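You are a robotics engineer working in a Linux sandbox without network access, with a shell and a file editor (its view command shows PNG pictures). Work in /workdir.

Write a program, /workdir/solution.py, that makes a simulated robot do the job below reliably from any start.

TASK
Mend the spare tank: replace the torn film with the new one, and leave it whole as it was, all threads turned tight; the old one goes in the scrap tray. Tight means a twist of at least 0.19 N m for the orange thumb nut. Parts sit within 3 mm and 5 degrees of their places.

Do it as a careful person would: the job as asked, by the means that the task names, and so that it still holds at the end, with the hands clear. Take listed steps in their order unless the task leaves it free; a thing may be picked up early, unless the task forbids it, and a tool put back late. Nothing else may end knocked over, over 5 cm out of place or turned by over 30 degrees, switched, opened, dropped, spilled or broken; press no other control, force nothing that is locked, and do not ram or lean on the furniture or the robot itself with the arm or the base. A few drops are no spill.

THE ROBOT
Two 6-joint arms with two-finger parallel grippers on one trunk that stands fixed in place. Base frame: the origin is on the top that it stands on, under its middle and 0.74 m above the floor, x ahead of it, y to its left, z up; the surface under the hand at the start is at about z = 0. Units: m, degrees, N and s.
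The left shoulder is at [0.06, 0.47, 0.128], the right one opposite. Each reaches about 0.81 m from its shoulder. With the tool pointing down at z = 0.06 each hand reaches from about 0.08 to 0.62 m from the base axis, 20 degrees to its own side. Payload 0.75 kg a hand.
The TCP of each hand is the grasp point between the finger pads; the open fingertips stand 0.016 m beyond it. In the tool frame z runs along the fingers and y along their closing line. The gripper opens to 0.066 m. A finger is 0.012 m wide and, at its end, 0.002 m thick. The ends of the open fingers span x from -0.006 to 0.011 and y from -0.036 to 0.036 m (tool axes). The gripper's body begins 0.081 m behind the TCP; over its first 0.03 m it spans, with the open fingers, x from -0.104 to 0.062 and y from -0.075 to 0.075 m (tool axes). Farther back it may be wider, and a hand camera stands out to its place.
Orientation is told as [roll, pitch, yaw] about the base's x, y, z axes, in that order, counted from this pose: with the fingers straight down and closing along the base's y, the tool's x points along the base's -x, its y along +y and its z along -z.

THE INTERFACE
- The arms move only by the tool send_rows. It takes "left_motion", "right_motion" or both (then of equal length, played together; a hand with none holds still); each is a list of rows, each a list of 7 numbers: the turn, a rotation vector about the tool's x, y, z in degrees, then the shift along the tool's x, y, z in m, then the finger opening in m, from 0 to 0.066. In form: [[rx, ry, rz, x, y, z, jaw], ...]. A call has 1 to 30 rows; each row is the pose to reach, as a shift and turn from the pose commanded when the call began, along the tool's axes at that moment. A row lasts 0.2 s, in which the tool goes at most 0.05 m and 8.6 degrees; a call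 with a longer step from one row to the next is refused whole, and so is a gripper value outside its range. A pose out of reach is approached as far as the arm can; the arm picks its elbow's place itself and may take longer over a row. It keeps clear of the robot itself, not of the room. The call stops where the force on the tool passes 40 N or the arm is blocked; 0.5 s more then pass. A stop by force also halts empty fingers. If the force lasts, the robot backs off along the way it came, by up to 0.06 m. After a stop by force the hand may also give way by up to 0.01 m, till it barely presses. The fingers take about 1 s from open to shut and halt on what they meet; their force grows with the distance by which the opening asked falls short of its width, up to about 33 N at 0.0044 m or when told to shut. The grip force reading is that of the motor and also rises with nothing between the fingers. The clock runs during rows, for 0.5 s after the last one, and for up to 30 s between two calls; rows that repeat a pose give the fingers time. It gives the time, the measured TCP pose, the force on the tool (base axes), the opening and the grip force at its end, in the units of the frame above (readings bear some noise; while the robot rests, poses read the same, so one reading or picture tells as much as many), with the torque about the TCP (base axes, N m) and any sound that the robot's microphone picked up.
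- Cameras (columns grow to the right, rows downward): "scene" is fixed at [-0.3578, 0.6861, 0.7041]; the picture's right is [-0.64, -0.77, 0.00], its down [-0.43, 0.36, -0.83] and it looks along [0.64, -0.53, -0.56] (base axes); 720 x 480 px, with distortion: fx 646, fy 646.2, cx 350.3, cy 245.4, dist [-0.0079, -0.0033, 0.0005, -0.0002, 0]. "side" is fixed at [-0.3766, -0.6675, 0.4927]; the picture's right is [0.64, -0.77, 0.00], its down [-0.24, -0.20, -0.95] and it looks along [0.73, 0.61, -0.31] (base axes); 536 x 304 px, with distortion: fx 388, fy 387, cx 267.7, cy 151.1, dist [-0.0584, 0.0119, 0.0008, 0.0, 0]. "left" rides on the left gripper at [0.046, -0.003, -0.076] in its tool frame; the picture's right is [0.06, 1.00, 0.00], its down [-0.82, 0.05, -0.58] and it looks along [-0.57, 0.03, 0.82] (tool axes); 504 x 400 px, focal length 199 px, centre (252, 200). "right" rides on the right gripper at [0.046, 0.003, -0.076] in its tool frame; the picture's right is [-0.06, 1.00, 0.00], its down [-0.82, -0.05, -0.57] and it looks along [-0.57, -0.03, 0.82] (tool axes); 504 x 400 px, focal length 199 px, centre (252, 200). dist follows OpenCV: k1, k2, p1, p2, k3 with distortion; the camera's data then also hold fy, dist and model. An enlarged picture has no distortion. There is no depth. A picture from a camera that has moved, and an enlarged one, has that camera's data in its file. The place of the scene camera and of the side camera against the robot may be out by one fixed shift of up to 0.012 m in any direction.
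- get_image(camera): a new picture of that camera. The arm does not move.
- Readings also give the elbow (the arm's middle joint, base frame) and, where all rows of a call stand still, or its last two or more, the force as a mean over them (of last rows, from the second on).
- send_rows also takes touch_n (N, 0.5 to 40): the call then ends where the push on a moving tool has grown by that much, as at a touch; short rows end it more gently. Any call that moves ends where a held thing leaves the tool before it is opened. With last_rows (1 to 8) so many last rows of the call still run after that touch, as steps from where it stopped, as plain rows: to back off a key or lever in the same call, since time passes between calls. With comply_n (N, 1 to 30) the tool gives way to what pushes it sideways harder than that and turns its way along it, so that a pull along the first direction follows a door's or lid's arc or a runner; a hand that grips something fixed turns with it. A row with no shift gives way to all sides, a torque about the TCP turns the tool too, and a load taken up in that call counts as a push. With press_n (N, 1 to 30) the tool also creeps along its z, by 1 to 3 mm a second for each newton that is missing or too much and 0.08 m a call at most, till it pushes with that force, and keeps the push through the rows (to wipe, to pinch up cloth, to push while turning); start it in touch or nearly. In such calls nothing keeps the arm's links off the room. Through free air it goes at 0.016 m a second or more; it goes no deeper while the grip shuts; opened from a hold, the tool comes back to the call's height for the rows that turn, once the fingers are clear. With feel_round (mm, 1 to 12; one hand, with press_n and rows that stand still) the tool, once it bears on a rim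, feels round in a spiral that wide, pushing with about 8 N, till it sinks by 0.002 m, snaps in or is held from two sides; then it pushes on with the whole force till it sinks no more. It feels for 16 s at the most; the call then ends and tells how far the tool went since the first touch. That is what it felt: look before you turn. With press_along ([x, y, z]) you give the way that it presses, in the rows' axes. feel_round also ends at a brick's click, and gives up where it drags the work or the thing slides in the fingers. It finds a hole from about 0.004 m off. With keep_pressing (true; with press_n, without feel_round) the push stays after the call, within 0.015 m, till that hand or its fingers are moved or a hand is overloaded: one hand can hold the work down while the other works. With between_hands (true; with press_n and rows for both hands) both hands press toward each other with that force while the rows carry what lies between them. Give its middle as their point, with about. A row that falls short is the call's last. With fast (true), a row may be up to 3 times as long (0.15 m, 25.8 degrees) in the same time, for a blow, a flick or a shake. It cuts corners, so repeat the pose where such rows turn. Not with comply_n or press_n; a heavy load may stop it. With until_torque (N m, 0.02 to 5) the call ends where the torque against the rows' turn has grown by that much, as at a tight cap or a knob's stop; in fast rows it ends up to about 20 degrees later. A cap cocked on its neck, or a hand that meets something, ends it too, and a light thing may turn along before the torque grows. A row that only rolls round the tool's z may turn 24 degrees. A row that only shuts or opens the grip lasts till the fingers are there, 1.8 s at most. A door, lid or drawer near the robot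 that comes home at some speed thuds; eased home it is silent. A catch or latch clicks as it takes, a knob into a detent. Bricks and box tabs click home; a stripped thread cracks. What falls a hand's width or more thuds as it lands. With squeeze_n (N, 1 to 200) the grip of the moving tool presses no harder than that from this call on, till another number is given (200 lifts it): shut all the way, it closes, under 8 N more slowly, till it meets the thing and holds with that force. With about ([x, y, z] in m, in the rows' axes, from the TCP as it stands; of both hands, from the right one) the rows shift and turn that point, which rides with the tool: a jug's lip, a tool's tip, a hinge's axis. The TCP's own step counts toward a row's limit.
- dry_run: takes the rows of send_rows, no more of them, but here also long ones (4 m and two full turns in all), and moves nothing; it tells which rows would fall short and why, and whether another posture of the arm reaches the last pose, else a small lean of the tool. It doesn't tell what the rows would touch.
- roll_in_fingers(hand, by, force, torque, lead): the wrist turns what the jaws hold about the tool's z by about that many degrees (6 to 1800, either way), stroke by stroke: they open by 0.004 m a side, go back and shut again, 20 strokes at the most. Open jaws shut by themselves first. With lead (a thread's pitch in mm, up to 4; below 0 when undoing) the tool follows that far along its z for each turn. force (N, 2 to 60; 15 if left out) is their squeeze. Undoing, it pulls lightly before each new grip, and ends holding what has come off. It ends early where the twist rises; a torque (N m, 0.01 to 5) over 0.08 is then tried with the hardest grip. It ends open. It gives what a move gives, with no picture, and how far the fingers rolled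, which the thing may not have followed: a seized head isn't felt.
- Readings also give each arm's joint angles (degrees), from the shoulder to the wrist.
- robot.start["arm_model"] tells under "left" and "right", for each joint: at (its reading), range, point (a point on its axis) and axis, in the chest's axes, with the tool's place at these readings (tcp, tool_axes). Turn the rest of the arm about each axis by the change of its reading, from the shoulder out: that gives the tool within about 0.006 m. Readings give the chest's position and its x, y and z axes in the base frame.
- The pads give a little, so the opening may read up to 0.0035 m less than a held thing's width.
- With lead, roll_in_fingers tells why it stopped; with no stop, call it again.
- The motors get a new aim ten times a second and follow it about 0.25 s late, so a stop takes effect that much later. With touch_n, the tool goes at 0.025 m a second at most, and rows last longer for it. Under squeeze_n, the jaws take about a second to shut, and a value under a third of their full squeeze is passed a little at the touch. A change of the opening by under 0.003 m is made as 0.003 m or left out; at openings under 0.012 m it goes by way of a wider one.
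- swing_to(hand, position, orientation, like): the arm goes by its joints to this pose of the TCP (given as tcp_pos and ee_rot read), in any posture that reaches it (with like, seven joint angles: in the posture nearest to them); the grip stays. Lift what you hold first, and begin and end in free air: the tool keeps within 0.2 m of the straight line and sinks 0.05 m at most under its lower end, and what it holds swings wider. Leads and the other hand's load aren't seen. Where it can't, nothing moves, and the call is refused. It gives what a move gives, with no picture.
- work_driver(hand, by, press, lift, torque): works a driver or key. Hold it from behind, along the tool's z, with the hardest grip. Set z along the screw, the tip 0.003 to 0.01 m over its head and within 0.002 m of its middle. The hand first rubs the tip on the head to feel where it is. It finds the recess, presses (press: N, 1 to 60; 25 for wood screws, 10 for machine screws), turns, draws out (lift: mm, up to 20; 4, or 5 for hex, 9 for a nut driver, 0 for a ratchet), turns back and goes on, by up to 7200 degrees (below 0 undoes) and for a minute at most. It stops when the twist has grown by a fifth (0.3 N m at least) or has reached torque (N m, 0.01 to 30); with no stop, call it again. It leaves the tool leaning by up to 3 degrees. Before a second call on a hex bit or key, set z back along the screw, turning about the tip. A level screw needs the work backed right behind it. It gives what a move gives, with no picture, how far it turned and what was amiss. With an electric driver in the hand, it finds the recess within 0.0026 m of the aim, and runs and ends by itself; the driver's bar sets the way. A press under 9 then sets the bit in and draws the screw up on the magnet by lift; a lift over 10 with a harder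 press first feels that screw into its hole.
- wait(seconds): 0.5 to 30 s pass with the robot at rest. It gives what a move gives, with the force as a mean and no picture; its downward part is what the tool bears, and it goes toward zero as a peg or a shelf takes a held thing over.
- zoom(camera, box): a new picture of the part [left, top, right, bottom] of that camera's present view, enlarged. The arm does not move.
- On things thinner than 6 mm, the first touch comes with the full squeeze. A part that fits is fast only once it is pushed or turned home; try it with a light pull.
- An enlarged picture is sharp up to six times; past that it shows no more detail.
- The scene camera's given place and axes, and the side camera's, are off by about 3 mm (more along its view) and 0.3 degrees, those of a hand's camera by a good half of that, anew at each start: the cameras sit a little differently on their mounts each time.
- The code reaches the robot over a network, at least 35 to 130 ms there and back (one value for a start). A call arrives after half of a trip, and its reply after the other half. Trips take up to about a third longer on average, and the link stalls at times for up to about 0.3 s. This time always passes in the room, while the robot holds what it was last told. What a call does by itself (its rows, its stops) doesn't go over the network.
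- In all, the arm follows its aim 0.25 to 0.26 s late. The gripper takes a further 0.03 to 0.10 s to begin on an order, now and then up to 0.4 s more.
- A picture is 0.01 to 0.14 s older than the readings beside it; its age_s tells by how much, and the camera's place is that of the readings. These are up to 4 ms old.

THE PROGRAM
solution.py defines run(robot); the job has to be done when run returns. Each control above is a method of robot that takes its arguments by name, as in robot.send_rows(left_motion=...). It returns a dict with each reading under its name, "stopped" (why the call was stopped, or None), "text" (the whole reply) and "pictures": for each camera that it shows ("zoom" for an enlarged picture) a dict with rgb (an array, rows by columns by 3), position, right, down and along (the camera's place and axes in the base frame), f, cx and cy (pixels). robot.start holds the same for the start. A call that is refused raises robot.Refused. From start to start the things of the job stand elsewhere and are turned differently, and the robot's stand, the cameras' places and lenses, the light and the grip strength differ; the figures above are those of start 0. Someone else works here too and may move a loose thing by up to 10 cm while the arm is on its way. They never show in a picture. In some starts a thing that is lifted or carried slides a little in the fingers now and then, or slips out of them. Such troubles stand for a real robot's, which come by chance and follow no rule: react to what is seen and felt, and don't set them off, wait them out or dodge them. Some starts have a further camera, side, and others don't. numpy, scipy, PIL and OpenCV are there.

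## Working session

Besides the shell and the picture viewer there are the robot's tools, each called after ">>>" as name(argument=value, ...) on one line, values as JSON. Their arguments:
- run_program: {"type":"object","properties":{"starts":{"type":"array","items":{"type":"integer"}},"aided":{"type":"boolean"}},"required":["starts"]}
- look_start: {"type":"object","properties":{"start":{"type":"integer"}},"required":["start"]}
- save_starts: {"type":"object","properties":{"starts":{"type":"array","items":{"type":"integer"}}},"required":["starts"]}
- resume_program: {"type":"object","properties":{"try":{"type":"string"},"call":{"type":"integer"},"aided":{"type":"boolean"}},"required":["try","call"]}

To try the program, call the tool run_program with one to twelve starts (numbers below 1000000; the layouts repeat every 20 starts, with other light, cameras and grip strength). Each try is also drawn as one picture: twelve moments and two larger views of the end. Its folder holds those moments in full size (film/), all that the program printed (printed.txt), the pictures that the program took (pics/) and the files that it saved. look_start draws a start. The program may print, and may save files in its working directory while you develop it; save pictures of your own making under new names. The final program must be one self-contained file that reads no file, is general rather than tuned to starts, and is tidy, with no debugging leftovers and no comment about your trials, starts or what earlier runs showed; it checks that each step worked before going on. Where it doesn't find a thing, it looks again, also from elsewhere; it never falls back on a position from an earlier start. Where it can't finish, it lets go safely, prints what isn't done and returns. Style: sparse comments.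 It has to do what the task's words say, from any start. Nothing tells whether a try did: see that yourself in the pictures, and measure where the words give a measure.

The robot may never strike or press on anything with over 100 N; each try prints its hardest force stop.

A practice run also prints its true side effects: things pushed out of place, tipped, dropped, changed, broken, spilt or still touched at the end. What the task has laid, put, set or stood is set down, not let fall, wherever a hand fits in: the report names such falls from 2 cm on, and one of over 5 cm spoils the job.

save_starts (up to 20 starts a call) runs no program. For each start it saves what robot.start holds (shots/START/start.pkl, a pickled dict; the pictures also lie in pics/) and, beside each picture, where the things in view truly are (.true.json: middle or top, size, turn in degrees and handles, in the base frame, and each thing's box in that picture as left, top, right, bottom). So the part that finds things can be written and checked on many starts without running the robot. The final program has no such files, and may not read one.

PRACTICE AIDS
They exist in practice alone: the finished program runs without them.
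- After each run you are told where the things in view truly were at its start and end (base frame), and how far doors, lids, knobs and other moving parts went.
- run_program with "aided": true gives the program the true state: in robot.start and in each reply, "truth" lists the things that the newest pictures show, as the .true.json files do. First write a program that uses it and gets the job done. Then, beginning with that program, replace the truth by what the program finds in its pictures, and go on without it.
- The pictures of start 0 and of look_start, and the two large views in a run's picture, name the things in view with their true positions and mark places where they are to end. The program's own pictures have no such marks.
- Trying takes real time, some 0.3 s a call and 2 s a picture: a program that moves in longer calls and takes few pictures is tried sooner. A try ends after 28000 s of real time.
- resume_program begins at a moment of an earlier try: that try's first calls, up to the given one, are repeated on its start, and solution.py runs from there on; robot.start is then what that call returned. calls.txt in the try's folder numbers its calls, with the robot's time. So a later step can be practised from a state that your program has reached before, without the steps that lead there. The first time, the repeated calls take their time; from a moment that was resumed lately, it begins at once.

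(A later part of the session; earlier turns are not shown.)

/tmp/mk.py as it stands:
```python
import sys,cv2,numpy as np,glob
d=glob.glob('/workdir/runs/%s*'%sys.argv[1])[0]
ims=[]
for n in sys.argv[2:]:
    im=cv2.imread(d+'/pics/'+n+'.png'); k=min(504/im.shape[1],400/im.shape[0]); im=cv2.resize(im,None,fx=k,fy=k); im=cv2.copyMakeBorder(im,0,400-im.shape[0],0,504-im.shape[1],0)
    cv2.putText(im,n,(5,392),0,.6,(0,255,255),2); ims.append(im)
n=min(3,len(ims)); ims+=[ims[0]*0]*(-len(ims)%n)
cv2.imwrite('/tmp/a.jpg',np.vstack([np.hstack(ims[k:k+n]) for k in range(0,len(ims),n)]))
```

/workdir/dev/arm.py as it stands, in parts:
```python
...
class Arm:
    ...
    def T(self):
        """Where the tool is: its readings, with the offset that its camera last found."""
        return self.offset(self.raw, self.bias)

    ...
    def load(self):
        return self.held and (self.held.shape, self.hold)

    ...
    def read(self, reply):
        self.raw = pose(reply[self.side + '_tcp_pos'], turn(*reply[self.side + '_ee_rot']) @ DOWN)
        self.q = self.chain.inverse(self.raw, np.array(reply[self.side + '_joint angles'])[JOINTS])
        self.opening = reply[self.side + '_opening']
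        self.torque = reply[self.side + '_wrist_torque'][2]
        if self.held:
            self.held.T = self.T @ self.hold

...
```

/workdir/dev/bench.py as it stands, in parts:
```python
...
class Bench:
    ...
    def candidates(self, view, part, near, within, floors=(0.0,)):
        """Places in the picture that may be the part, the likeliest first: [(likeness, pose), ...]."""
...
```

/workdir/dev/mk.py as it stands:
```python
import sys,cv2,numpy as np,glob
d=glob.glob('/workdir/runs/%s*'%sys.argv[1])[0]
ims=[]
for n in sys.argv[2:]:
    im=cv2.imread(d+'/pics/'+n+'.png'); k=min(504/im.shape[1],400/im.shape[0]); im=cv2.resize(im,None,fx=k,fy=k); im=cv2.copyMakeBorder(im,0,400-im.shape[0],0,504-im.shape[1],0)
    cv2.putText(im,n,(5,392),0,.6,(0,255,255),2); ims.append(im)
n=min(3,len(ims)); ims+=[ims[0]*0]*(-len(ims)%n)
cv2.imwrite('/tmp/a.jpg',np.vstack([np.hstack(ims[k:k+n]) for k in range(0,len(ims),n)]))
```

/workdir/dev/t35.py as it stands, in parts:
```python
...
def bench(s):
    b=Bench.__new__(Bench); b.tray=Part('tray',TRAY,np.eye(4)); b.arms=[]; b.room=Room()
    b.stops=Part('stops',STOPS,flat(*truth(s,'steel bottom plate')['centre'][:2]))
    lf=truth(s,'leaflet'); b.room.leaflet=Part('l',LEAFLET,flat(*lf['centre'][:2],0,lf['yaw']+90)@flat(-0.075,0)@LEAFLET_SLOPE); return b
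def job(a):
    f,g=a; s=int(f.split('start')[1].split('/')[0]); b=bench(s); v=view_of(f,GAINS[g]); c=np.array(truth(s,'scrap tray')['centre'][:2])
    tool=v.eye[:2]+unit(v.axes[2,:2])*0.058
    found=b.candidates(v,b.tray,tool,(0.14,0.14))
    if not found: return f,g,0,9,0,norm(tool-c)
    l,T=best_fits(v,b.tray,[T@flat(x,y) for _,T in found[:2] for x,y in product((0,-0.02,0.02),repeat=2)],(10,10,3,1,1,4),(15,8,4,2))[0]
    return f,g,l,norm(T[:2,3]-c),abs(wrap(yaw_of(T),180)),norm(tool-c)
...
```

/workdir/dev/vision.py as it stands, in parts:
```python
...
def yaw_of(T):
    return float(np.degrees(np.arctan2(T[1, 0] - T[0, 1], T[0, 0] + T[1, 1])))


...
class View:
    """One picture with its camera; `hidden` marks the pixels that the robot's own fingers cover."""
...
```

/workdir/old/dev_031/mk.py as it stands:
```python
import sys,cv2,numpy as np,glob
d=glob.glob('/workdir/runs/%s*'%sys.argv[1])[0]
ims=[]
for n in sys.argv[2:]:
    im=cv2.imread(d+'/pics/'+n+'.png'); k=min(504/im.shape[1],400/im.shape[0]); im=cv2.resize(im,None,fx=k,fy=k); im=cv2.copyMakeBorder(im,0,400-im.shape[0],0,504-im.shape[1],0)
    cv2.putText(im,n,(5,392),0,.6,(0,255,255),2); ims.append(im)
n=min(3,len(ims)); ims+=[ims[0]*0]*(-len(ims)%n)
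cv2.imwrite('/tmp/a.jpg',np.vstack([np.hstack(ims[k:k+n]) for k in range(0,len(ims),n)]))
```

>>> run_program(starts=[412,413,414,415,416,417,418,419,420,421,422,423])

```text
start 412: the program ran to its end; ended at 1335 s after 714 calls; force stops 0; side effects: none; picture: runs/034_start412/film.png
truly, at the start (base frame, m): new film middle [0.227, -0.219, 0.01], turned 7.0 degrees; red gasket middle [0.29, 0.01, 0.021], turned -90.0 degrees; black tank rim middle [0.29, 0.01, 0.025], turned -90.0 degrees; orange thumb nut middle [0.241, 0.086, 0.042], turned -90.0 degrees; orange thumb nut middle [0.241, -0.065, 0.042], turned -90.0 degrees; orange thumb nut middle [0.338, 0.086, 0.042], turned -90.0 degrees; orange thumb nut middle [0.338, -0.065, 0.042], turned -90.0 degrees; torn film middle [0.29, 0.01, 0.018], turned -90.0 degrees; scrap top [0.415, 0.38, 0.004], turned -90.0 degrees; leaflet middle [0.54, -0.019, 0.133], turned -87.0 degrees; wooden rest middle [0.4, -0.33, 0.004], turned -90.0 degrees; scrap tray middle [0.415, 0.38, 0.015], turned -90.0 degrees; steel bottom plate middle [0.29, 0.01, 0.024], turned -90.0 degrees
truly, at the end (base frame, m): new film middle [0.29, 0.009, 0.018], turned -90.0 degrees; red gasket middle [0.289, 0.01, 0.021], turned -90.0 degrees; black tank rim middle [0.289, 0.01, 0.025], turned -90.0 degrees; orange thumb nut middle [0.241, 0.085, 0.042], turned -129.0 degrees; orange thumb nut middle [0.241, -0.066, 0.042], turned -116.0 degrees; orange thumb nut middle [0.338, 0.085, 0.042], turned -97.0 degrees; orange thumb nut middle [0.338, -0.066, 0.042], turned -151.0 degrees; torn film middle [0.415, 0.38, 0.014], turned -90.0 degrees; scrap top [0.415, 0.38, 0.004], turned -90.0 degrees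; wooden rest middle [0.4, -0.33, 0.004], turned -90.0 degrees; scrap tray middle [0.415, 0.38, 0.015], turned -90.0 degrees; steel bottom plate middle [0.29, 0.01, 0.024], turned -90.0 degrees
The tank is mended and the torn film lies in the scrap tray.

start 413: the program ran to its end; ended at 1371 s after 754 calls; force stops 0; side effects: none; picture: runs/034_start413/film.png
truly, at the start (base frame, m): new film middle [0.418, -0.237, 0.018], turned 143.0 degrees; red gasket middle [0.29, 0.11, 0.021], turned -90.0 degrees; black tank rim middle [0.29, 0.11, 0.025], turned -90.0 degrees; orange thumb nut middle [0.241, 0.186, 0.042], turned -90.0 degrees; orange thumb nut middle [0.241, 0.035, 0.042], turned -90.0 degrees; orange thumb nut middle [0.338, 0.186, 0.042], turned -90.0 degrees; orange thumb nut middle [0.338, 0.035, 0.042], turned -90.0 degrees; torn film middle [0.29, 0.11, 0.018], turned -90.0 degrees; scrap top [0.415, 0.48, 0.004], turned -90.0 degrees; leaflet middle [0.55, 0.111, 0.133], turned -92.0 degrees; wooden rest middle [0.4, -0.23, 0.004], turned -90.0 degrees; steel bottom plate middle [0.29, 0.11, 0.024], turned -90.0 degrees; scrap tray middle [0.415, 0.48, 0.015], turned -90.0 degrees
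truly, at the end (base frame, m): new film middle [0.29, 0.111, 0.018], turned 90.0 degrees; red gasket middle [0.29, 0.111, 0.021], turned -89.0 degrees; black tank rim middle [0.29, 0.111, 0.025], turned -90.0 degrees; orange thumb nut middle [0.241, 0.186, 0.042], turned -74.0 degrees; orange thumb nut middle [0.241, 0.035, 0.042], turned -54.0 degrees; orange thumb nut middle [0.338, 0.186, 0.042], turned -93.0 degrees; orange thumb nut middle [0.338, 0.035, 0.042], turned -156.0 degrees; torn film middle [0.415, 0.477, 0.014], turned -91.0 degrees; scrap top [0.415, 0.48, 0.004], turned -90.0 degrees; wooden rest middle [0.4, -0.23, 0.004], turned -90.0 degrees; scrap tray middle [0.415, 0.48, 0.015], turned -90.0 degrees; steel bottom plate middle [0.289, 0.111, 0.024], turned -90.0 degrees; leaflet middle [0.55, 0.111, 0.133], turned -92.0 degrees
The tank is mended and the torn film lies in the scrap tray.

start 414: the program ran to its end; ended at 1578 s after 859 calls; force stops 0; side effects: none; picture: runs/034_start414/film.png
truly, at the start (base frame, m): new film middle [0.152, -0.276, 0.01], turned -38.0 degrees; red gasket middle [0.19, 0.06, 0.021], turned -90.0 degrees; black tank rim middle [0.19, 0.06, 0.025], turned -90.0 degrees; orange thumb nut middle [0.141, 0.136, 0.042], turned -90.0 degrees; orange thumb nut middle [0.142, -0.015, 0.042], turned -90.0 degrees; orange thumb nut middle [0.238, 0.136, 0.042], turned -90.0 degrees; orange thumb nut middle [0.239, -0.015, 0.042], turned -90.0 degrees; torn film middle [0.19, 0.06, 0.018], turned -90.0 degrees; scrap top [0.315, 0.43, 0.004], turned -90.0 degrees; leaflet middle [0.451, 0.064, 0.133], turned -88.0 degrees; scrap tray middle [0.315, 0.43, 0.015], turned -90.0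 degrees; wooden rest middle [0.3, -0.28, 0.004], turned -90.0 degrees; steel bottom plate middle [0.19, 0.06, 0.024], turned -90.0 degrees
truly, at the end (base frame, m): new film middle [0.191, 0.061, 0.018], turned -90.0 degrees; red gasket middle [0.189, 0.06, 0.021], turned -90.0 degrees; black tank rim middle [0.189, 0.061, 0.025], turned -90.0 degrees; orange thumb nut middle [0.142, 0.136, 0.042], turned -91.0 degrees; orange thumb nut middle [0.141, -0.015, 0.042], turned -80.0 degrees; orange thumb nut middle [0.239, 0.135, 0.042], turned -82.0 degrees; orange thumb nut middle [0.238, -0.016, 0.042], turned -116.0 degrees; torn film middle [0.316, 0.432, 0.014], turned -88.0 degrees; scrap top [0.315, 0.43, 0.004], turned -90.0 degrees; wooden rest middle [0.3, -0.28, 0.004], turned -90.0 degrees; scrap tray middle [0.315, 0.43, 0.015], turned -90.0 degrees; steel bottom plate middle [0.19, 0.06, 0.024], turned -90.0 degrees; leaflet middle [0.451, 0.064, 0.133], turned -88.0 degrees
Trying again: the rim slipped out of the fingers.
Trying again: something is in the way of the rim.
The tank is mended and the torn film lies in the scrap tray.

start 415: the program ran to its end; ended at 1409 s after 769 calls; force stops 0; side effects: none; picture: runs/034_start415/film.png
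truly, at the start (base frame, m): new film middle [0.229, -0.33, 0.016], turned -29.0 degrees; red gasket middle [0.19, 0.06, 0.021], turned -90.0 degrees; black tank rim middle [0.19, 0.06, 0.025], turned -90.0 degrees; orange thumb nut middle [0.141, 0.136, 0.042], turned -90.0 degrees; orange thumb nut middle [0.142, -0.015, 0.042], turned -90.0 degrees; orange thumb nut middle [0.238, 0.136, 0.042], turned -90.0 degrees; orange thumb nut middle [0.239, -0.015, 0.042], turned -90.0 degrees; torn film middle [0.19, 0.06, 0.018], turned -90.0 degrees; scrap top [0.315, 0.43, 0.004], turned -90.0 degrees; leaflet middle [0.397, 0.045, 0.133], turned -97.0 degrees; steel bottom plate middle [0.19, 0.06, 0.024], turned -90.0 degrees; wooden rest middle [0.315, -0.286, 0.004], turned -108.0 degrees; scrap tray middle [0.315, 0.43, 0.015], turned -90.0 degrees
truly, at the end (base frame, m): new film middle [0.19, 0.06, 0.018], turned -90.0 degrees; red gasket middle [0.191, 0.06, 0.021], turned -90.0 degrees; black tank rim middle [0.19, 0.06, 0.025], turned -90.0 degrees; orange thumb nut middle [0.142, 0.135, 0.042], turned -146.0 degrees; orange thumb nut middle [0.141, -0.016, 0.042], turned -90.0 degrees; orange thumb nut middle [0.239, 0.135, 0.042], turned 15.0 degrees; orange thumb nut middle [0.238, -0.016, 0.042], turned -150.0 degrees; torn film middle [0.315, 0.431, 0.014], turned -90.0 degrees; scrap top [0.315, 0.43, 0.004], turned -90.0 degrees; wooden rest middle [0.315, -0.286, 0.004], turned -108.0 degrees; scrap tray middle [0.315, 0.43, 0.015], turned -90.0 degrees; steel bottom plate middle [0.19, 0.06, 0.024], turned -90.0 degrees; leaflet middle [0.397, 0.045, 0.133], turned -97.0 degrees
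Trying again: the nut slipped out of the fingers.
The tank is mended and the torn film lies in the scrap tray.

start 416: the program ran to its end; ended at 1301 s after 671 calls; force stops 0; side effects: none; picture: runs/034_start416/film.png
truly, at the start (base frame, m): new film middle [0.207, -0.18, 0.014], turned -118.0 degrees; red gasket middle [0.19, 0.06, 0.021], turned -90.0 degrees; black tank rim middle [0.19, 0.06, 0.025], turned -90.0 degrees; orange thumb nut middle [0.141, 0.136, 0.042], turned -90.0 degrees; orange thumb nut middle [0.141, -0.015, 0.042], turned -90.0 degrees; orange thumb nut middle [0.238, 0.136, 0.042], turned -90.0 degrees; orange thumb nut middle [0.238, -0.015, 0.042], turned -90.0 degrees; torn film middle [0.19, 0.06, 0.018], turned -90.0 degrees; scrap top [0.315, 0.43, 0.004], turned -90.0 degrees; leaflet middle [0.453, 0.06, 0.133], turned -90.0 degrees; steel bottom plate middle [0.19, 0.06, 0.024], turned -90.0 degrees; wooden rest middle [0.3, -0.28, 0.004], turned -90.0 degrees; scrap tray middle [0.315, 0.43, 0.015], turned -90.0 degrees
truly, at the end (base frame, m): new film middle [0.19, 0.06, 0.018], turned -90.0 degrees; red gasket middle [0.19, 0.06, 0.021], turned -90.0 degrees; black tank rim middle [0.191, 0.059, 0.025], turned -90.0 degrees; orange thumb nut middle [0.142, 0.135, 0.042], turned -150.0 degrees; orange thumb nut middle [0.141, -0.016, 0.042], turned -110.0 degrees; orange thumb nut middle [0.239, 0.135, 0.042], turned -83.0 degrees; orange thumb nut middle [0.238, -0.016, 0.042], turned -142.0 degrees; torn film middle [0.31, 0.426, 0.014], turned -91.0 degrees; scrap top [0.315, 0.43, 0.004], turned -90.0 degrees; wooden rest middle [0.3, -0.28, 0.004], turned -90.0 degrees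; scrap tray middle [0.315, 0.43, 0.015], turned -90.0 degrees; steel bottom plate middle [0.19, 0.06, 0.024], turned -90.0 degrees; leaflet middle [0.453, 0.06, 0.133], turned -90.0 degrees
The tank is mended and the torn film lies in the scrap tray.

start 417: the program ran to its end; ended at 1324 s after 685 calls; force stops 0; side effects: none; picture: runs/034_start417/film.png
truly, at the start (base frame, m): new film middle [0.187, -0.276, 0.01], turned -42.0 degrees; red gasket middle [0.29, 0.06, 0.021], turned -90.0 degrees; black tank rim middle [0.29, 0.06, 0.025], turned -90.0 degrees; orange thumb nut middle [0.241, 0.136, 0.042], turned -90.0 degrees; orange thumb nut middle [0.242, -0.015, 0.042], turned -90.0 degrees; orange thumb nut middle [0.338, 0.136, 0.042], turned -90.0 degrees; orange thumb nut middle [0.339, -0.015, 0.042], turned -90.0 degrees; torn film middle [0.29, 0.06, 0.018], turned -90.0 degrees; scrap top [0.415, 0.43, 0.004], turned -90.0 degrees; steel bottom plate middle [0.29, 0.06, 0.024], turned -90.0 degrees; leaflet middle [0.529, 0.056, 0.133], turned -86.0 degrees; scrap tray middle [0.415, 0.43, 0.015], turned -90.0 degrees; wooden rest middle [0.4, -0.28, 0.004], turned -90.0 degrees
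truly, at the end (base frame, m): new film middle [0.29, 0.06, 0.018], turned -90.0 degrees; red gasket middle [0.29, 0.06, 0.021], turned -90.0 degrees; black tank rim middle [0.29, 0.06, 0.025], turned -90.0 degrees; orange thumb nut middle [0.242, 0.136, 0.042], turned 177.0 degrees; orange thumb nut middle [0.241, -0.015, 0.042], turned -84.0 degrees; orange thumb nut middle [0.339, 0.135, 0.042], turned -73.0 degrees; orange thumb nut middle [0.338, -0.016, 0.042], turned -156.0 degrees; torn film middle [0.416, 0.431, 0.014], turned -89.0 degrees; scrap top [0.415, 0.43, 0.004], turned -90.0 degrees; wooden rest middle [0.4, -0.28, 0.004], turned -90.0 degrees; scrap tray middle [0.415, 0.43, 0.015], turned -90.0 degrees; steel bottom plate middle [0.29, 0.06, 0.024], turned -90.0 degrees
The tank is mended and the torn film lies in the scrap tray.

start 418: the program ran to its end; ended at 1371 s after 713 calls; force stops 0; side effects: none; picture: runs/034_start418/film.png
truly, at the start (base frame, m): new film middle [0.119, -0.207, 0.01], turned -148.0 degrees; red gasket middle [0.19, 0.06, 0.021], turned -90.0 degrees; black tank rim middle [0.19, 0.06, 0.025], turned -90.0 degrees; orange thumb nut middle [0.141, 0.136, 0.042], turned -90.0 degrees; orange thumb nut middle [0.142, -0.015, 0.042], turned -90.0 degrees; orange thumb nut middle [0.238, 0.136, 0.042], turned -90.0 degrees; orange thumb nut middle [0.239, -0.015, 0.042], turned -90.0 degrees; torn film middle [0.19, 0.06, 0.018], turned -90.0 degrees; scrap top [0.315, 0.43, 0.004], turned -90.0 degrees; leaflet middle [0.424, 0.028, 0.133], turned -88.0 degrees; steel bottom plate middle [0.19, 0.06, 0.024], turned -90.0 degrees; wooden rest middle [0.3, -0.28, 0.004], turned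 -90.0 degrees; scrap tray middle [0.315, 0.43, 0.015], turned -90.0 degrees
truly, at the end (base frame, m): new film middle [0.189, 0.061, 0.018], turned 90.0 degrees; red gasket middle [0.189, 0.061, 0.021], turned -90.0 degrees; black tank rim middle [0.19, 0.061, 0.025], turned -90.0 degrees; orange thumb nut middle [0.142, 0.136, 0.042], turned -155.0 degrees; orange thumb nut middle [0.141, -0.015, 0.042], turned -28.0 degrees; orange thumb nut middle [0.239, 0.135, 0.042], turned 152.0 degrees; orange thumb nut middle [0.238, -0.016, 0.042], turned -46.0 degrees; torn film middle [0.312, 0.43, 0.014], turned -90.0 degrees; scrap top [0.315, 0.43, 0.004], turned -90.0 degrees; wooden rest middle [0.3, -0.28, 0.004], turned -90.0 degrees; scrap tray middle [0.315, 0.43, 0.015], turned -90.0 degrees; steel bottom plate middle [0.19, 0.06, 0.024], turned -90.0 degrees; leaflet middle [0.424, 0.028, 0.133], turned -88.0 degrees
Trying again: the nut is not where it was.
The tank is mended and the torn film lies in the scrap tray.

start 419: the program ran to its end; ended at 1391 s after 765 calls; force stops 0; side effects: none; picture: runs/034_start419/film.png
truly, at the start (base frame, m): new film middle [0.252, -0.32, 0.01], turned -46.0 degrees; red gasket middle [0.34, 0.01, 0.021], turned -90.0 degrees; black tank rim middle [0.34, 0.01, 0.025], turned -90.0 degrees; orange thumb nut middle [0.291, 0.086, 0.042], turned -90.0 degrees; orange thumb nut middle [0.291, -0.065, 0.042], turned -90.0 degrees; orange thumb nut middle [0.388, 0.086, 0.042], turned -90.0 degrees; orange thumb nut middle [0.388, -0.065, 0.042], turned -90.0 degrees; torn film middle [0.34, 0.01, 0.018], turned -90.0 degrees; scrap top [0.465, 0.38, 0.004], turned -90.0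 degrees; steel bottom plate middle [0.34, 0.01, 0.024], turned -90.0 degrees; wooden rest middle [0.45, -0.33, 0.004], turned -90.0 degrees; leaflet middle [0.602, 0.01, 0.133], turned -92.0 degrees; scrap tray middle [0.465, 0.38, 0.015], turned -90.0 degrees
truly, at the end (base frame, m): new film middle [0.34, 0.011, 0.018], turned -90.0 degrees; red gasket middle [0.34, 0.011, 0.021], turned -90.0 degrees; black tank rim middle [0.339, 0.009, 0.025], turned -90.0 degrees; orange thumb nut middle [0.292, 0.086, 0.042], turned -85.0 degrees; orange thumb nut middle [0.291, -0.065, 0.042], turned -106.0 degrees; orange thumb nut middle [0.389, 0.085, 0.042], turned -96.0 degrees; orange thumb nut middle [0.388, -0.066, 0.042], turned -100.0 degrees; torn film middle [0.465, 0.37, 0.014], turned -91.0 degrees; scrap top [0.465, 0.38, 0.004], turned -90.0 degrees; wooden rest middle [0.45, -0.33, 0.004], turned -90.0 degrees; scrap tray middle [0.465, 0.38, 0.015], turned -90.0 degrees; steel bottom plate middle [0.34, 0.01, 0.024], turned -90.0 degrees
Trying again: the new film is not where it was.
The tank is mended and the torn film lies in the scrap tray.

start 420: the program ran to its end; ended at 529 s after 225 calls; force stops 0; side effects: none; picture: runs/034_start420/film.png
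truly, at the start (base frame, m): new film middle [0.47, -0.322, 0.01], turned 95.0 degrees; red gasket middle [0.24, 0.06, 0.021], turned -90.0 degrees; black tank rim middle [0.24, 0.06, 0.025], turned -90.0 degrees; orange thumb nut middle [0.191, 0.136, 0.042], turned -90.0 degrees; orange thumb nut middle [0.191, -0.015, 0.042], turned -90.0 degrees; orange thumb nut middle [0.288, 0.136, 0.042], turned -90.0 degrees; orange thumb nut middle [0.288, -0.015, 0.042], turned -90.0 degrees; torn film middle [0.24, 0.06, 0.018], turned -90.0 degrees; scrap top [0.365, 0.43, 0.004], turned -90.0 degrees; leaflet middle [0.449, 0.053, 0.133], turned -87.0 degrees; wooden rest middle [0.35, -0.28, 0.004], turned -90.0 degrees; steel bottom plate middle [0.24, 0.06, 0.024], turned -90.0 degrees; scrap tray middle [0.365, 0.43, 0.015], turned -90.0 degrees
truly, at the end (base frame, m): new film middle [0.47, -0.322, 0.01], turned 95.0 degrees; red gasket middle [0.238, 0.069, 0.025], turned -88.0 degrees; black tank rim middle [0.24, 0.068, 0.029], turned -89.0 degrees; orange thumb nut middle [0.192, 0.235, 0.008], turned -88.0 degrees; orange thumb nut middle [0.193, -0.114, 0.008], turned -76.0 degrees; orange thumb nut middle [0.265, 0.232, 0.008], turned -84.0 degrees; orange thumb nut middle [0.29, -0.111, 0.008], turned -113.0 degrees; torn film middle [0.238, 0.069, 0.022], turned -88.0 degrees; scrap top [0.365, 0.43, 0.004], turned -90.0 degrees; wooden rest middle [0.35, -0.28, 0.004], turned -90.0 degrees; scrap tray middle [0.365, 0.43, 0.015], turned -90.0 degrees; steel bottom plate middle [0.239, 0.068, 0.028], turned -89.0 degrees; leaflet middle [0.449, 0.053, 0.133], turned -87.0 degrees
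Trying again: the rim sticks on the studs.
Stopped: there is no room for the rim. Not done: taking the rim off, taking the gasket off, scrapping the torn film, laying the new film, putting the gasket back, putting the rim back, tightening the nuts, clearing the hands.

start 421: the program ran to its end; ended at 1470 s after 788 calls; force stops 0; side effects: none; picture: runs/034_start421/film.png
truly, at the start (base frame, m): new film middle [0.369, -0.35, 0.016], turned -167.0 degrees; red gasket middle [0.24, 0.01, 0.021], turned -90.0 degrees; black tank rim middle [0.24, 0.01, 0.025], turned -90.0 degrees; orange thumb nut middle [0.191, 0.086, 0.042], turned -90.0 degrees; orange thumb nut middle [0.191, -0.065, 0.042], turned -90.0 degrees; orange thumb nut middle [0.288, 0.086, 0.042], turned -90.0 degrees; orange thumb nut middle [0.288, -0.065, 0.042], turned -90.0 degrees; torn film middle [0.24, 0.01, 0.018], turned -90.0 degrees; scrap top [0.365, 0.38, 0.004], turned -90.0 degrees; leaflet middle [0.496, -0.011, 0.133], turned -94.0 degrees; steel bottom plate middle [0.24, 0.01, 0.024], turned -90.0 degrees; wooden rest middle [0.35, -0.33, 0.004], turned -90.0 degrees; scrap tray middle [0.365, 0.38, 0.015], turned -90.0 degrees
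truly, at the end (base frame, m): new film middle [0.24, 0.01, 0.018], turned -90.0 degrees; red gasket middle [0.241, 0.01, 0.021], turned -90.0 degrees; black tank rim middle [0.239, 0.011, 0.025], turned -90.0 degrees; orange thumb nut middle [0.192, 0.086, 0.042], turned -140.0 degrees; orange thumb nut middle [0.191, -0.065, 0.042], turned -135.0 degrees; orange thumb nut middle [0.289, 0.085, 0.042], turned -105.0 degrees; orange thumb nut middle [0.288, -0.066, 0.042], turned -139.0 degrees; torn film middle [0.364, 0.378, 0.014], turned -90.0 degrees; scrap top [0.365, 0.38, 0.004], turned -90.0 degrees; wooden rest middle [0.35, -0.33, 0.004], turned -90.0 degrees; scrap tray middle [0.365, 0.38, 0.015], turned -90.0 degrees; steel bottom plate middle [0.24, 0.01, 0.024], turned -90.0 degrees
Trying again: the nut is not where it was.
The tank is mended and the torn film lies in the scrap tray.

start 422: the program ran to its end; ended at 1472 s after 820 calls; force stops 0; side effects: none; picture: runs/034_start422/film.png
truly, at the start (base frame, m): new film middle [0.195, -0.148, 0.014], turned 61.0 degrees; red gasket middle [0.19, 0.11, 0.021], turned -90.0 degrees; black tank rim middle [0.19, 0.11, 0.025], turned -90.0 degrees; orange thumb nut middle [0.141, 0.186, 0.042], turned -90.0 degrees; orange thumb nut middle [0.141, 0.035, 0.042], turned -90.0 degrees; orange thumb nut middle [0.238, 0.186, 0.042], turned -90.0 degrees; orange thumb nut middle [0.238, 0.035, 0.042], turned -90.0 degrees; torn film middle [0.19, 0.11, 0.018], turned -90.0 degrees; scrap top [0.315, 0.48, 0.004], turned -90.0 degrees; leaflet middle [0.424, 0.082, 0.133], turned -87.0 degrees; steel bottom plate middle [0.19, 0.11, 0.024], turned -90.0 degrees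; scrap tray middle [0.315, 0.48, 0.015], turned -90.0 degrees; wooden rest middle [0.3, -0.23, 0.004], turned -90.0 degrees
truly, at the end (base frame, m): new film middle [0.19, 0.111, 0.018], turned 90.0 degrees; red gasket middle [0.19, 0.111, 0.021], turned -90.0 degrees; black tank rim middle [0.191, 0.111, 0.025], turned -90.0 degrees; orange thumb nut middle [0.142, 0.186, 0.042], turned -172.0 degrees; orange thumb nut middle [0.141, 0.035, 0.042], turned -163.0 degrees; orange thumb nut middle [0.239, 0.186, 0.042], turned 155.0 degrees; orange thumb nut middle [0.238, 0.035, 0.042], turned -92.0 degrees; torn film middle [0.316, 0.48, 0.014], turned -90.0 degrees; scrap top [0.315, 0.48, 0.004], turned -90.0 degrees; wooden rest middle [0.3, -0.23, 0.004], turned -90.0 degrees; scrap tray middle [0.315, 0.48, 0.015], turned -90.0 degrees; steel bottom plate middle [0.19, 0.11, 0.024], turned -90.0 degrees; leaflet middle [0.424, 0.082, 0.133], turned -87.0 degrees
The tank is mended and the torn film lies in the scrap tray.

start 423: the program ran to its end; ended at 138 s after 26 calls; force stops 0; side effects: none; picture: runs/034_start423/film.png
truly, at the start (base frame, m): new film middle [0.084, -0.252, 0.015], turned 10.0 degrees; red gasket middle [0.14, 0.01, 0.021], turned -90.0 degrees; black tank rim middle [0.14, 0.01, 0.025], turned -90.0 degrees; orange thumb nut middle [0.091, 0.086, 0.042], turned -90.0 degrees; orange thumb nut middle [0.091, -0.065, 0.042], turned -90.0 degrees; orange thumb nut middle [0.188, 0.086, 0.042], turned -90.0 degrees; orange thumb nut middle [0.188, -0.065, 0.042], turned -90.0 degrees; torn film middle [0.14, 0.01, 0.018], turned -90.0 degrees; scrap top [0.265, 0.38, 0.004], turned -90.0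 degrees; leaflet middle [0.387, 0.001, 0.133], turned -93.0 degrees; steel bottom plate middle [0.14, 0.01, 0.024], turned -90.0 degrees; wooden rest middle [0.185, -0.3, 0.004], turned -86.0 degrees; scrap tray middle [0.265, 0.38, 0.015], turned -90.0 degrees
truly, at the end (base frame, m): new film middle [0.084, -0.252, 0.015], turned 10.0 degrees; red gasket middle [0.14, 0.01, 0.021], turned -90.0 degrees; black tank rim middle [0.14, 0.01, 0.025], turned -90.0 degrees; orange thumb nut middle [0.091, 0.086, 0.042], turned -90.0 degrees; orange thumb nut middle [0.091, -0.065, 0.042], turned -90.0 degrees; orange thumb nut middle [0.188, 0.086, 0.042], turned -90.0 degrees; orange thumb nut middle [0.188, -0.065, 0.042], turned -90.0 degrees; torn film middle [0.14, 0.01, 0.018], turned -90.0 degrees; scrap top [0.265, 0.38, 0.004], turned -90.0 degrees; wooden rest middle [0.185, -0.3, 0.004], turned -86.0 degrees; scrap tray middle [0.265, 0.38, 0.015], turned -90.0 degrees; steel bottom plate middle [0.14, 0.01, 0.024], turned -90.0 degrees; leaflet middle [0.387, 0.001, 0.133], turned -93.0 degrees
Stopped: the left arm was stopped: out of reach. Not done: finding the parts, taking the nuts off, taking the rim off, taking the gasket off, scrapping the torn film, laying the new film, putting the gasket back, putting the rim back, tightening the nuts, clearing the hands.
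```

```bash
cd /workdir; cat runs/034_start423/calls.txt | paste - - - - ; ls runs/034_start423/pics/*.png | xargs -n1 basename | tr '\n' ' '; python3 - <<'E'
import json,glob
for f in sorted(glob.glob('/workdir/runs/034_start423/pics/*.json')):
    j=json.load(open(f)); print(f.split('/')[-1], j.get('position'), j.get('along'))
E
```

```text
1 2.4 s send_rows	2 4.8 s send_rows	3 4.9 s zoom	4 6.6 s send_rows
5 9.4 s send_rows	6 9.5 s zoom	7 9.6 s get_image	8 9.7 s get_image
9 12.9 s send_rows	10 13.2 s get_image	11 14.9 s get_image	12 16.8 s send_rows
13 16.9 s get_image	14 18.1 s get_image	15 19.9 s get_image	16 20.0 s get_image
17 20.1 s get_image	18 20.2 s get_image	19 56.8 s send_rows	20 62.0 s send_rows
21 62.0 s get_image	22 93.6 s send_rows	23 93.7 s get_image	24 124.8 s send_rows
25 132.1 s send_rows	26 138.3 s send_rows		
000_left.png 000_right.png 000_scene.png 000_side.png 003_zoom.png 007_zoom.png 008_scene.png 009_side.png 011_left.png 012_left.png 015_left.png 016_left.png 017_scene.png 018_side.png 019_left.png 020_right.png 025_left.png 028_left.png 000_left.json [0.3331, 0.1692, 0.2831] [0.5601, 0.0438, -0.8272]
000_right.json [0.2182, -0.1105, 0.2854] [0.5636, -0.0466, -0.8248]
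000_scene.json [-0.1448, -0.5, 0.8023] [0.2938, 0.596, -0.7473]
000_side.json [-0.0947, 0.6005, 0.8867] [0.1885, -0.5861, -0.788]
003_zoom.json [0.1499, 0.3467, 0.3056] [0.582, 0.0291, -0.8127]
007_zoom.json [0.1498, -0.3485, 0.3091] [0.5846, -0.0317, -0.8107]
008_scene.json [-0.1448, -0.5, 0.8023] [0.2938, 0.596, -0.7473]
009_side.json [-0.0947, 0.6005, 0.8867] [0.1885, -0.5861, -0.788]
011_left.json [0.1018, 0.0746, 0.2696] [0.5695, 0.0429, -0.8209]
012_left.json [0.1017, 0.0744, 0.2697] [0.5695, 0.0423, -0.8209]
015_left.json [0.0957, 0.0723, 0.2104] [0.5383, -0.0022, -0.8428]
016_left.json [0.0958, 0.0723, 0.2102] [0.5377, -0.0013, -0.8432]
017_scene.json [-0.1448, -0.5, 0.8023] [0.2938, 0.596, -0.7473]
018_side.json [-0.0947, 0.6005, 0.8867] [0.1885, -0.5861, -0.788]
019_left.json [0.0959, 0.0724, 0.2102] [0.5374, -0.0005, -0.8433]
020_right.json [0.1491, -0.349, 0.3082] [0.5834, -0.034, -0.8116]
025_left.json [-0.1946, 0.3973, 0.3487] [-0.098, 0.6135, -0.7835]
028_left.json [-0.2021, 0.3636, 0.3488] [-0.0854, 0.604, -0.7924]
```

View /workdir/runs/034_start423/film.png

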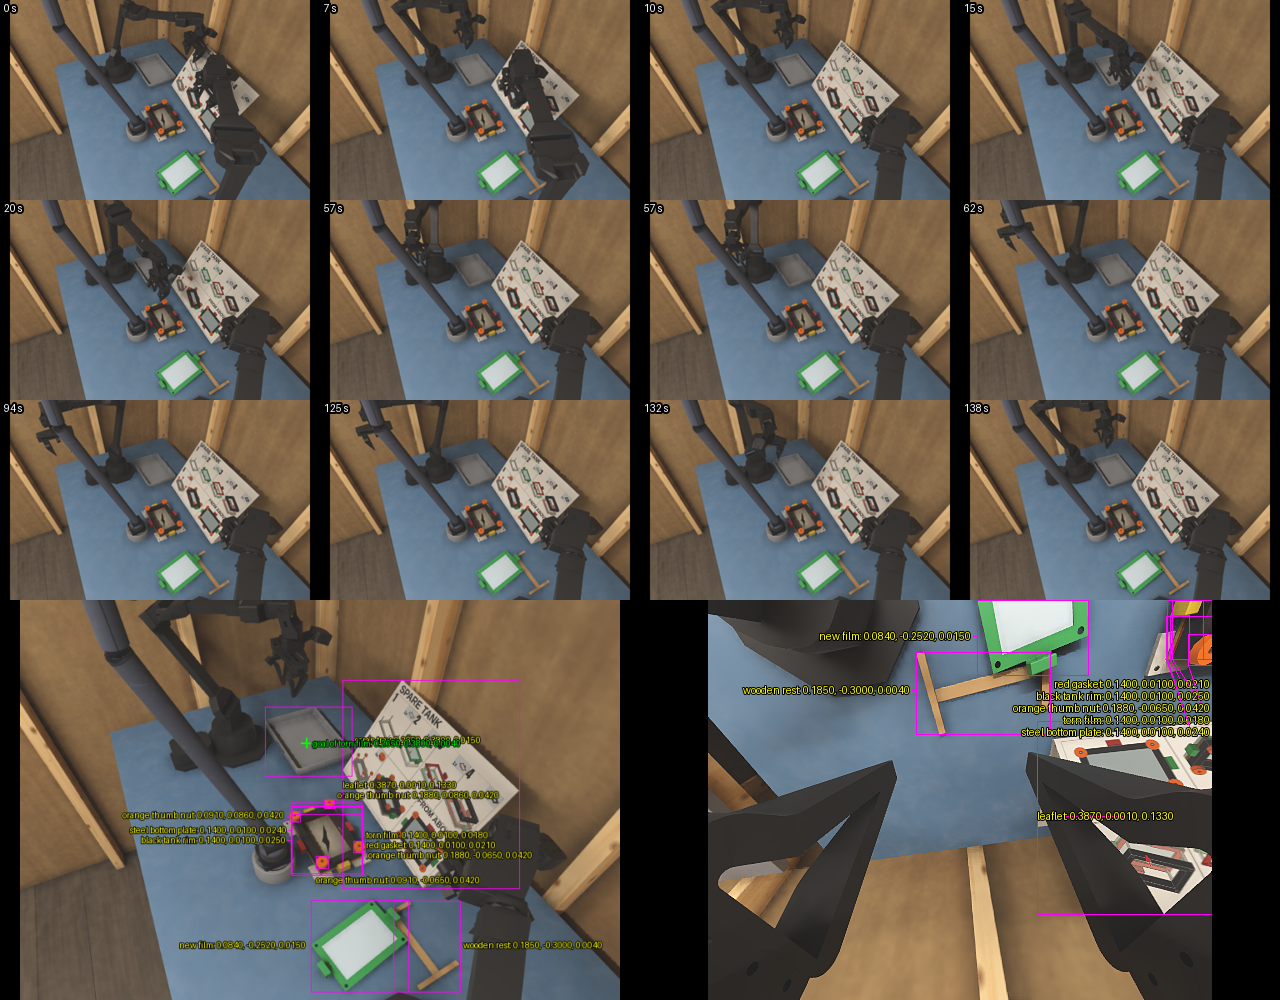

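```bash
cd /workdir; for s in 412 413 414 415 416 417 418 419 420 421 422; do sed -n 14,24p runs/034_start$s/calls.txt | awk '{printf "%s%s ", $2, substr($4,1,1)}'; echo; done; cat > dev/t37.py <<'E'
import sys,json,glob,cv2,numpy as np,pickle,time,types
exec(open('/workdir/dev/t35.py').read().split("def job(a)")[0])
d=glob.glob('/workdir/runs/'+sys.argv[1])[0]; s=int(d.split('start')[1]); b=bench(s)
for n in sys.argv[2:]:
    j=json.load(open(f'{d}/pics/{n}.json')); j['rgb']=cv2.imread(f'{d}/pics/{n}.png')[...,::-1]; v=View(j)
    t=time.time(); found=b.candidates(v,b.tray,(0.2,0),(0.45,0.68))
    print(n,'%.1fs'%(time.time()-t),[(round(float(l),2),T[:2,3].round(2).tolist(),round(yaw_of(T))) for l,T in found])
E
python3 dev/t37.py 034_start423 017_scene 018_side 019_left 020_right; python3 dev/mk.py 034_start423 017_scene 018_side 025_left 028_left
```

```text
17.8g 19.7g 19.8g 20.0g 20.1g 30.6s 30.7g 31.7g 31.8g 32.0g 32.1g 
17.0g 18.9g 19.0g 19.1g 19.2g 29.7s 29.8g 30.8g 30.9g 31.0g 31.1g 
17.4g 19.3g 19.4g 19.5g 19.6g 29.9s 30.0g 31.1g 31.3g 31.3g 31.4g 
16.6g 18.4g 18.4g 18.5g 18.6g 29.0s 29.1g 30.1g 30.1g 30.2g 30.3g 
17.7g 19.6g 19.7g 19.8g 20.0g 30.4s 30.5g 31.6g 31.7g 31.8g 31.9g 
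17.8g 19.7g 19.8g 20.0g 20.1g 30.5s 30.7g 31.7g 31.9g 32.0g 32.1g 
16.9g 18.8g 18.9g 19.0g 19.1g 29.4s 29.5g 30.6g 30.6g 30.7g 30.8g 
18.3g 20.2g 20.5g 20.6g 20.7g 31.1s 31.3g 32.3g 32.4g 32.5g 32.6g 
16.4g 18.2g 18.3g 18.4g 18.5g 28.9s 28.9g 29.9g 30.2g 30.2g 30.3g 
18.3g 20.1g 20.3g 20.4g 20.8g 31.2s 34.3s 34.4g 36.1g 37.8s 37.9g 
17.1g 19.0g 19.1g 19.2g 19.3g 29.8s 29.9g 30.9g 31.0g 31.1g 31.2g 
017_scene 2.7s [(0.22, [-0.19, 0.53], 0), (0.1, [0.0, 0.47], 78), (0.08, [0.06, 0.43], -78), (0.06, [0.38, -0.29], -51), (0.06, [0.08, 0.47], 9)]
018_side 2.4s [(0.11, [0.04, -0.24], -88), (0.09, [-0.06, -0.65], -1), (0.09, [0.29, 0.36], 0), (0.07, [0.16, -0.68], -89), (0.01, [0.39, 0.42], -72)]
019_left 2.3s [(0.03, [0.23, 0.3], 18)]
020_right 2.4s [(0.16, [0.35, -0.1], 3), (0.08, [0.05, -0.47], 52), (0.01, [0.58, -0.22], -82)]
```

View /tmp/a.jpg

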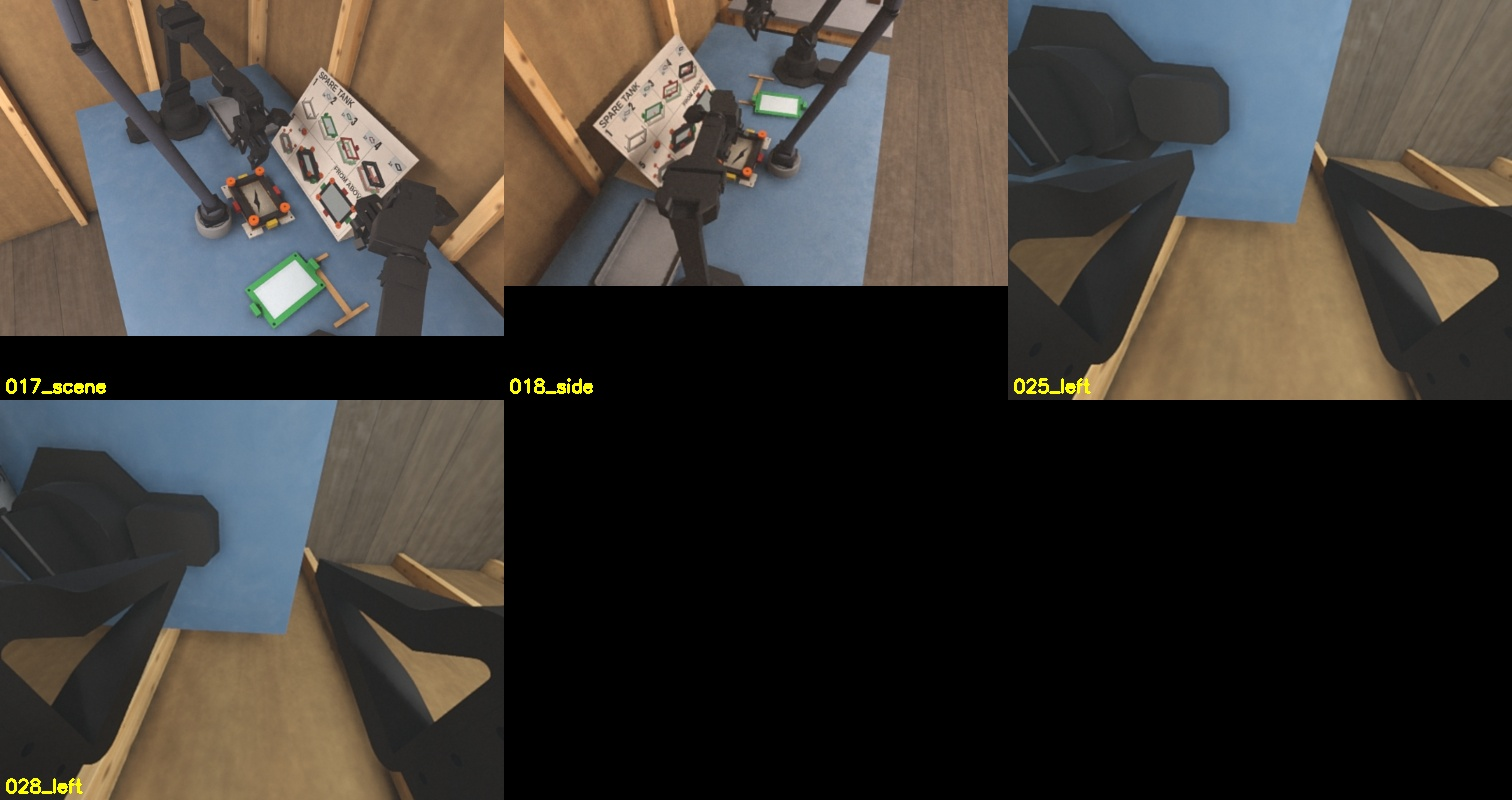

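```bash
cd /workdir; ls dev runs | head -150; wc -l dev/*.py solution.py | tail -70; ls runs/034_start420 runs/034_start420/film; cat runs/034_start420/printed.txt
```

```text
dev:
arm.py
bench.py
build.sh
debug.py
ev.py
exp10.py
exp11.py
exp12.py
exp13.py
exp6.py
exp7.py
exp8.py
exp9.py
final.py
fm.py
hand.py
job.py
ks.py
lg.sh
mk.py
mont.py
parts.py
pic.py
refit.py
replay.py
room.py
sub.py
t1.py
t10.py
t11.py
t12.py
t13.py
t14.py
t15.py
t16.py
t17.py
t18.py
t19.py
t2.py
t20.py
t21.py
t22.py
t23.py
t24.py
t25.py
t26.py
t27.py
t28.py
t29.py
t3.py
t30.py
t31.py
t32.py
t33.py
t34.py
t35.py
t36.py
t37.py
t4.py
t5.py
t6.py
t9.py
tools.py
vision.py

runs:
022_start100
022_start101
022_start102
022_start103
022_start105
022_start93
022_start94
022_start95
022_start96
022_start97
022_start98
022_start99
023_start104
023_start106
023_start107
023_start108
023_start110
023_start111
023_start74
023_start75
023_start76
023_start77
023_start92
024_start112
024_start113
024_start114
024_start115
024_start116
024_start117
024_start118
024_start119
024_start120
024_start121
024_start122
024_start123
025_start204
025_start205
025_start206
025_start207
025_start208
025_start209
025_start210
025_start211
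025_start212
025_start213
025_start214
025_start215
026_start208
026_start209
029_start208
029_start209
029_start300
029_start301
029_start302
029_start303
029_start316
029_start317
029_start318
029_start319
029_start5324
029_start7326
030_start1320
030_start2321
030_start302
030_start305
030_start307
030_start310
030_start311
030_start312
030_start313
030_start314
030_start315
030_start5324
031_start400
031_start401
031_start402
031_start403
031_start404
031_start405
031_start406
031_start407
031_start408
031_start409
   250 dev/arm.py
   342 dev/bench.py
   101 dev/debug.py
    23 dev/ev.py
    33 dev/exp10.py
    24 dev/exp11.py
     7 dev/exp12.py
    14 dev/exp13.py
    13 dev/exp6.py
    14 dev/exp7.py
    47 dev/exp8.py
     9 dev/exp9.py
    28 dev/final.py
    10 dev/fm.py
    35 dev/hand.py
   518 dev/job.py
    25 dev/ks.py
     8 dev/mk.py
    14 dev/mont.py
    59 dev/parts.py
    11 dev/pic.py
    41 dev/refit.py
    19 dev/replay.py
   113 dev/room.py
     6 dev/sub.py
    33 dev/t1.py
     9 dev/t10.py
    11 dev/t11.py
    38 dev/t12.py
     9 dev/t13.py
    25 dev/t14.py
    15 dev/t15.py
    16 dev/t16.py
    15 dev/t17.py
    19 dev/t18.py
    21 dev/t19.py
    27 dev/t2.py
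    25 dev/t20.py
    13 dev/t21.py
    26 dev/t22.py
    15 dev/t23.py
    23 dev/t24.py
    16 dev/t25.py
    10 dev/t26.py
    20 dev/t27.py
    12 dev/t28.py
    22 dev/t29.py
    12 dev/t3.py
    20 dev/t30.py
    14 dev/t31.py
    48 dev/t32.py
    45 dev/t33.py
    35 dev/t34.py
    41 dev/t35.py
    37 dev/t36.py
     7 dev/t37.py
    27 dev/t4.py
     8 dev/t5.py
    19 dev/t6.py
    25 dev/t9.py
    53 dev/tools.py
   505 dev/vision.py
  1812 solution.py
  4892 total
runs/034_start420:
calls.txt
film
film.png
pics
printed.txt
solution.py

runs/034_start420/film:
00_0s.png
01_18s.png
02_46s.png
03_74s.png
04_98s.png
05_123s.png
06_167s.png
07_214s.png
08_274s.png
09_344s.png
10_433s.png
11_529s.png
Trying again: the rim sticks on the studs.
Stopped: there is no room for the rim. Not done: taking the rim off, taking the gasket off, scrapping the torn film, laying the new film, putting the gasket back, putting the rim back, tightening the nuts, clearing the hands.
```

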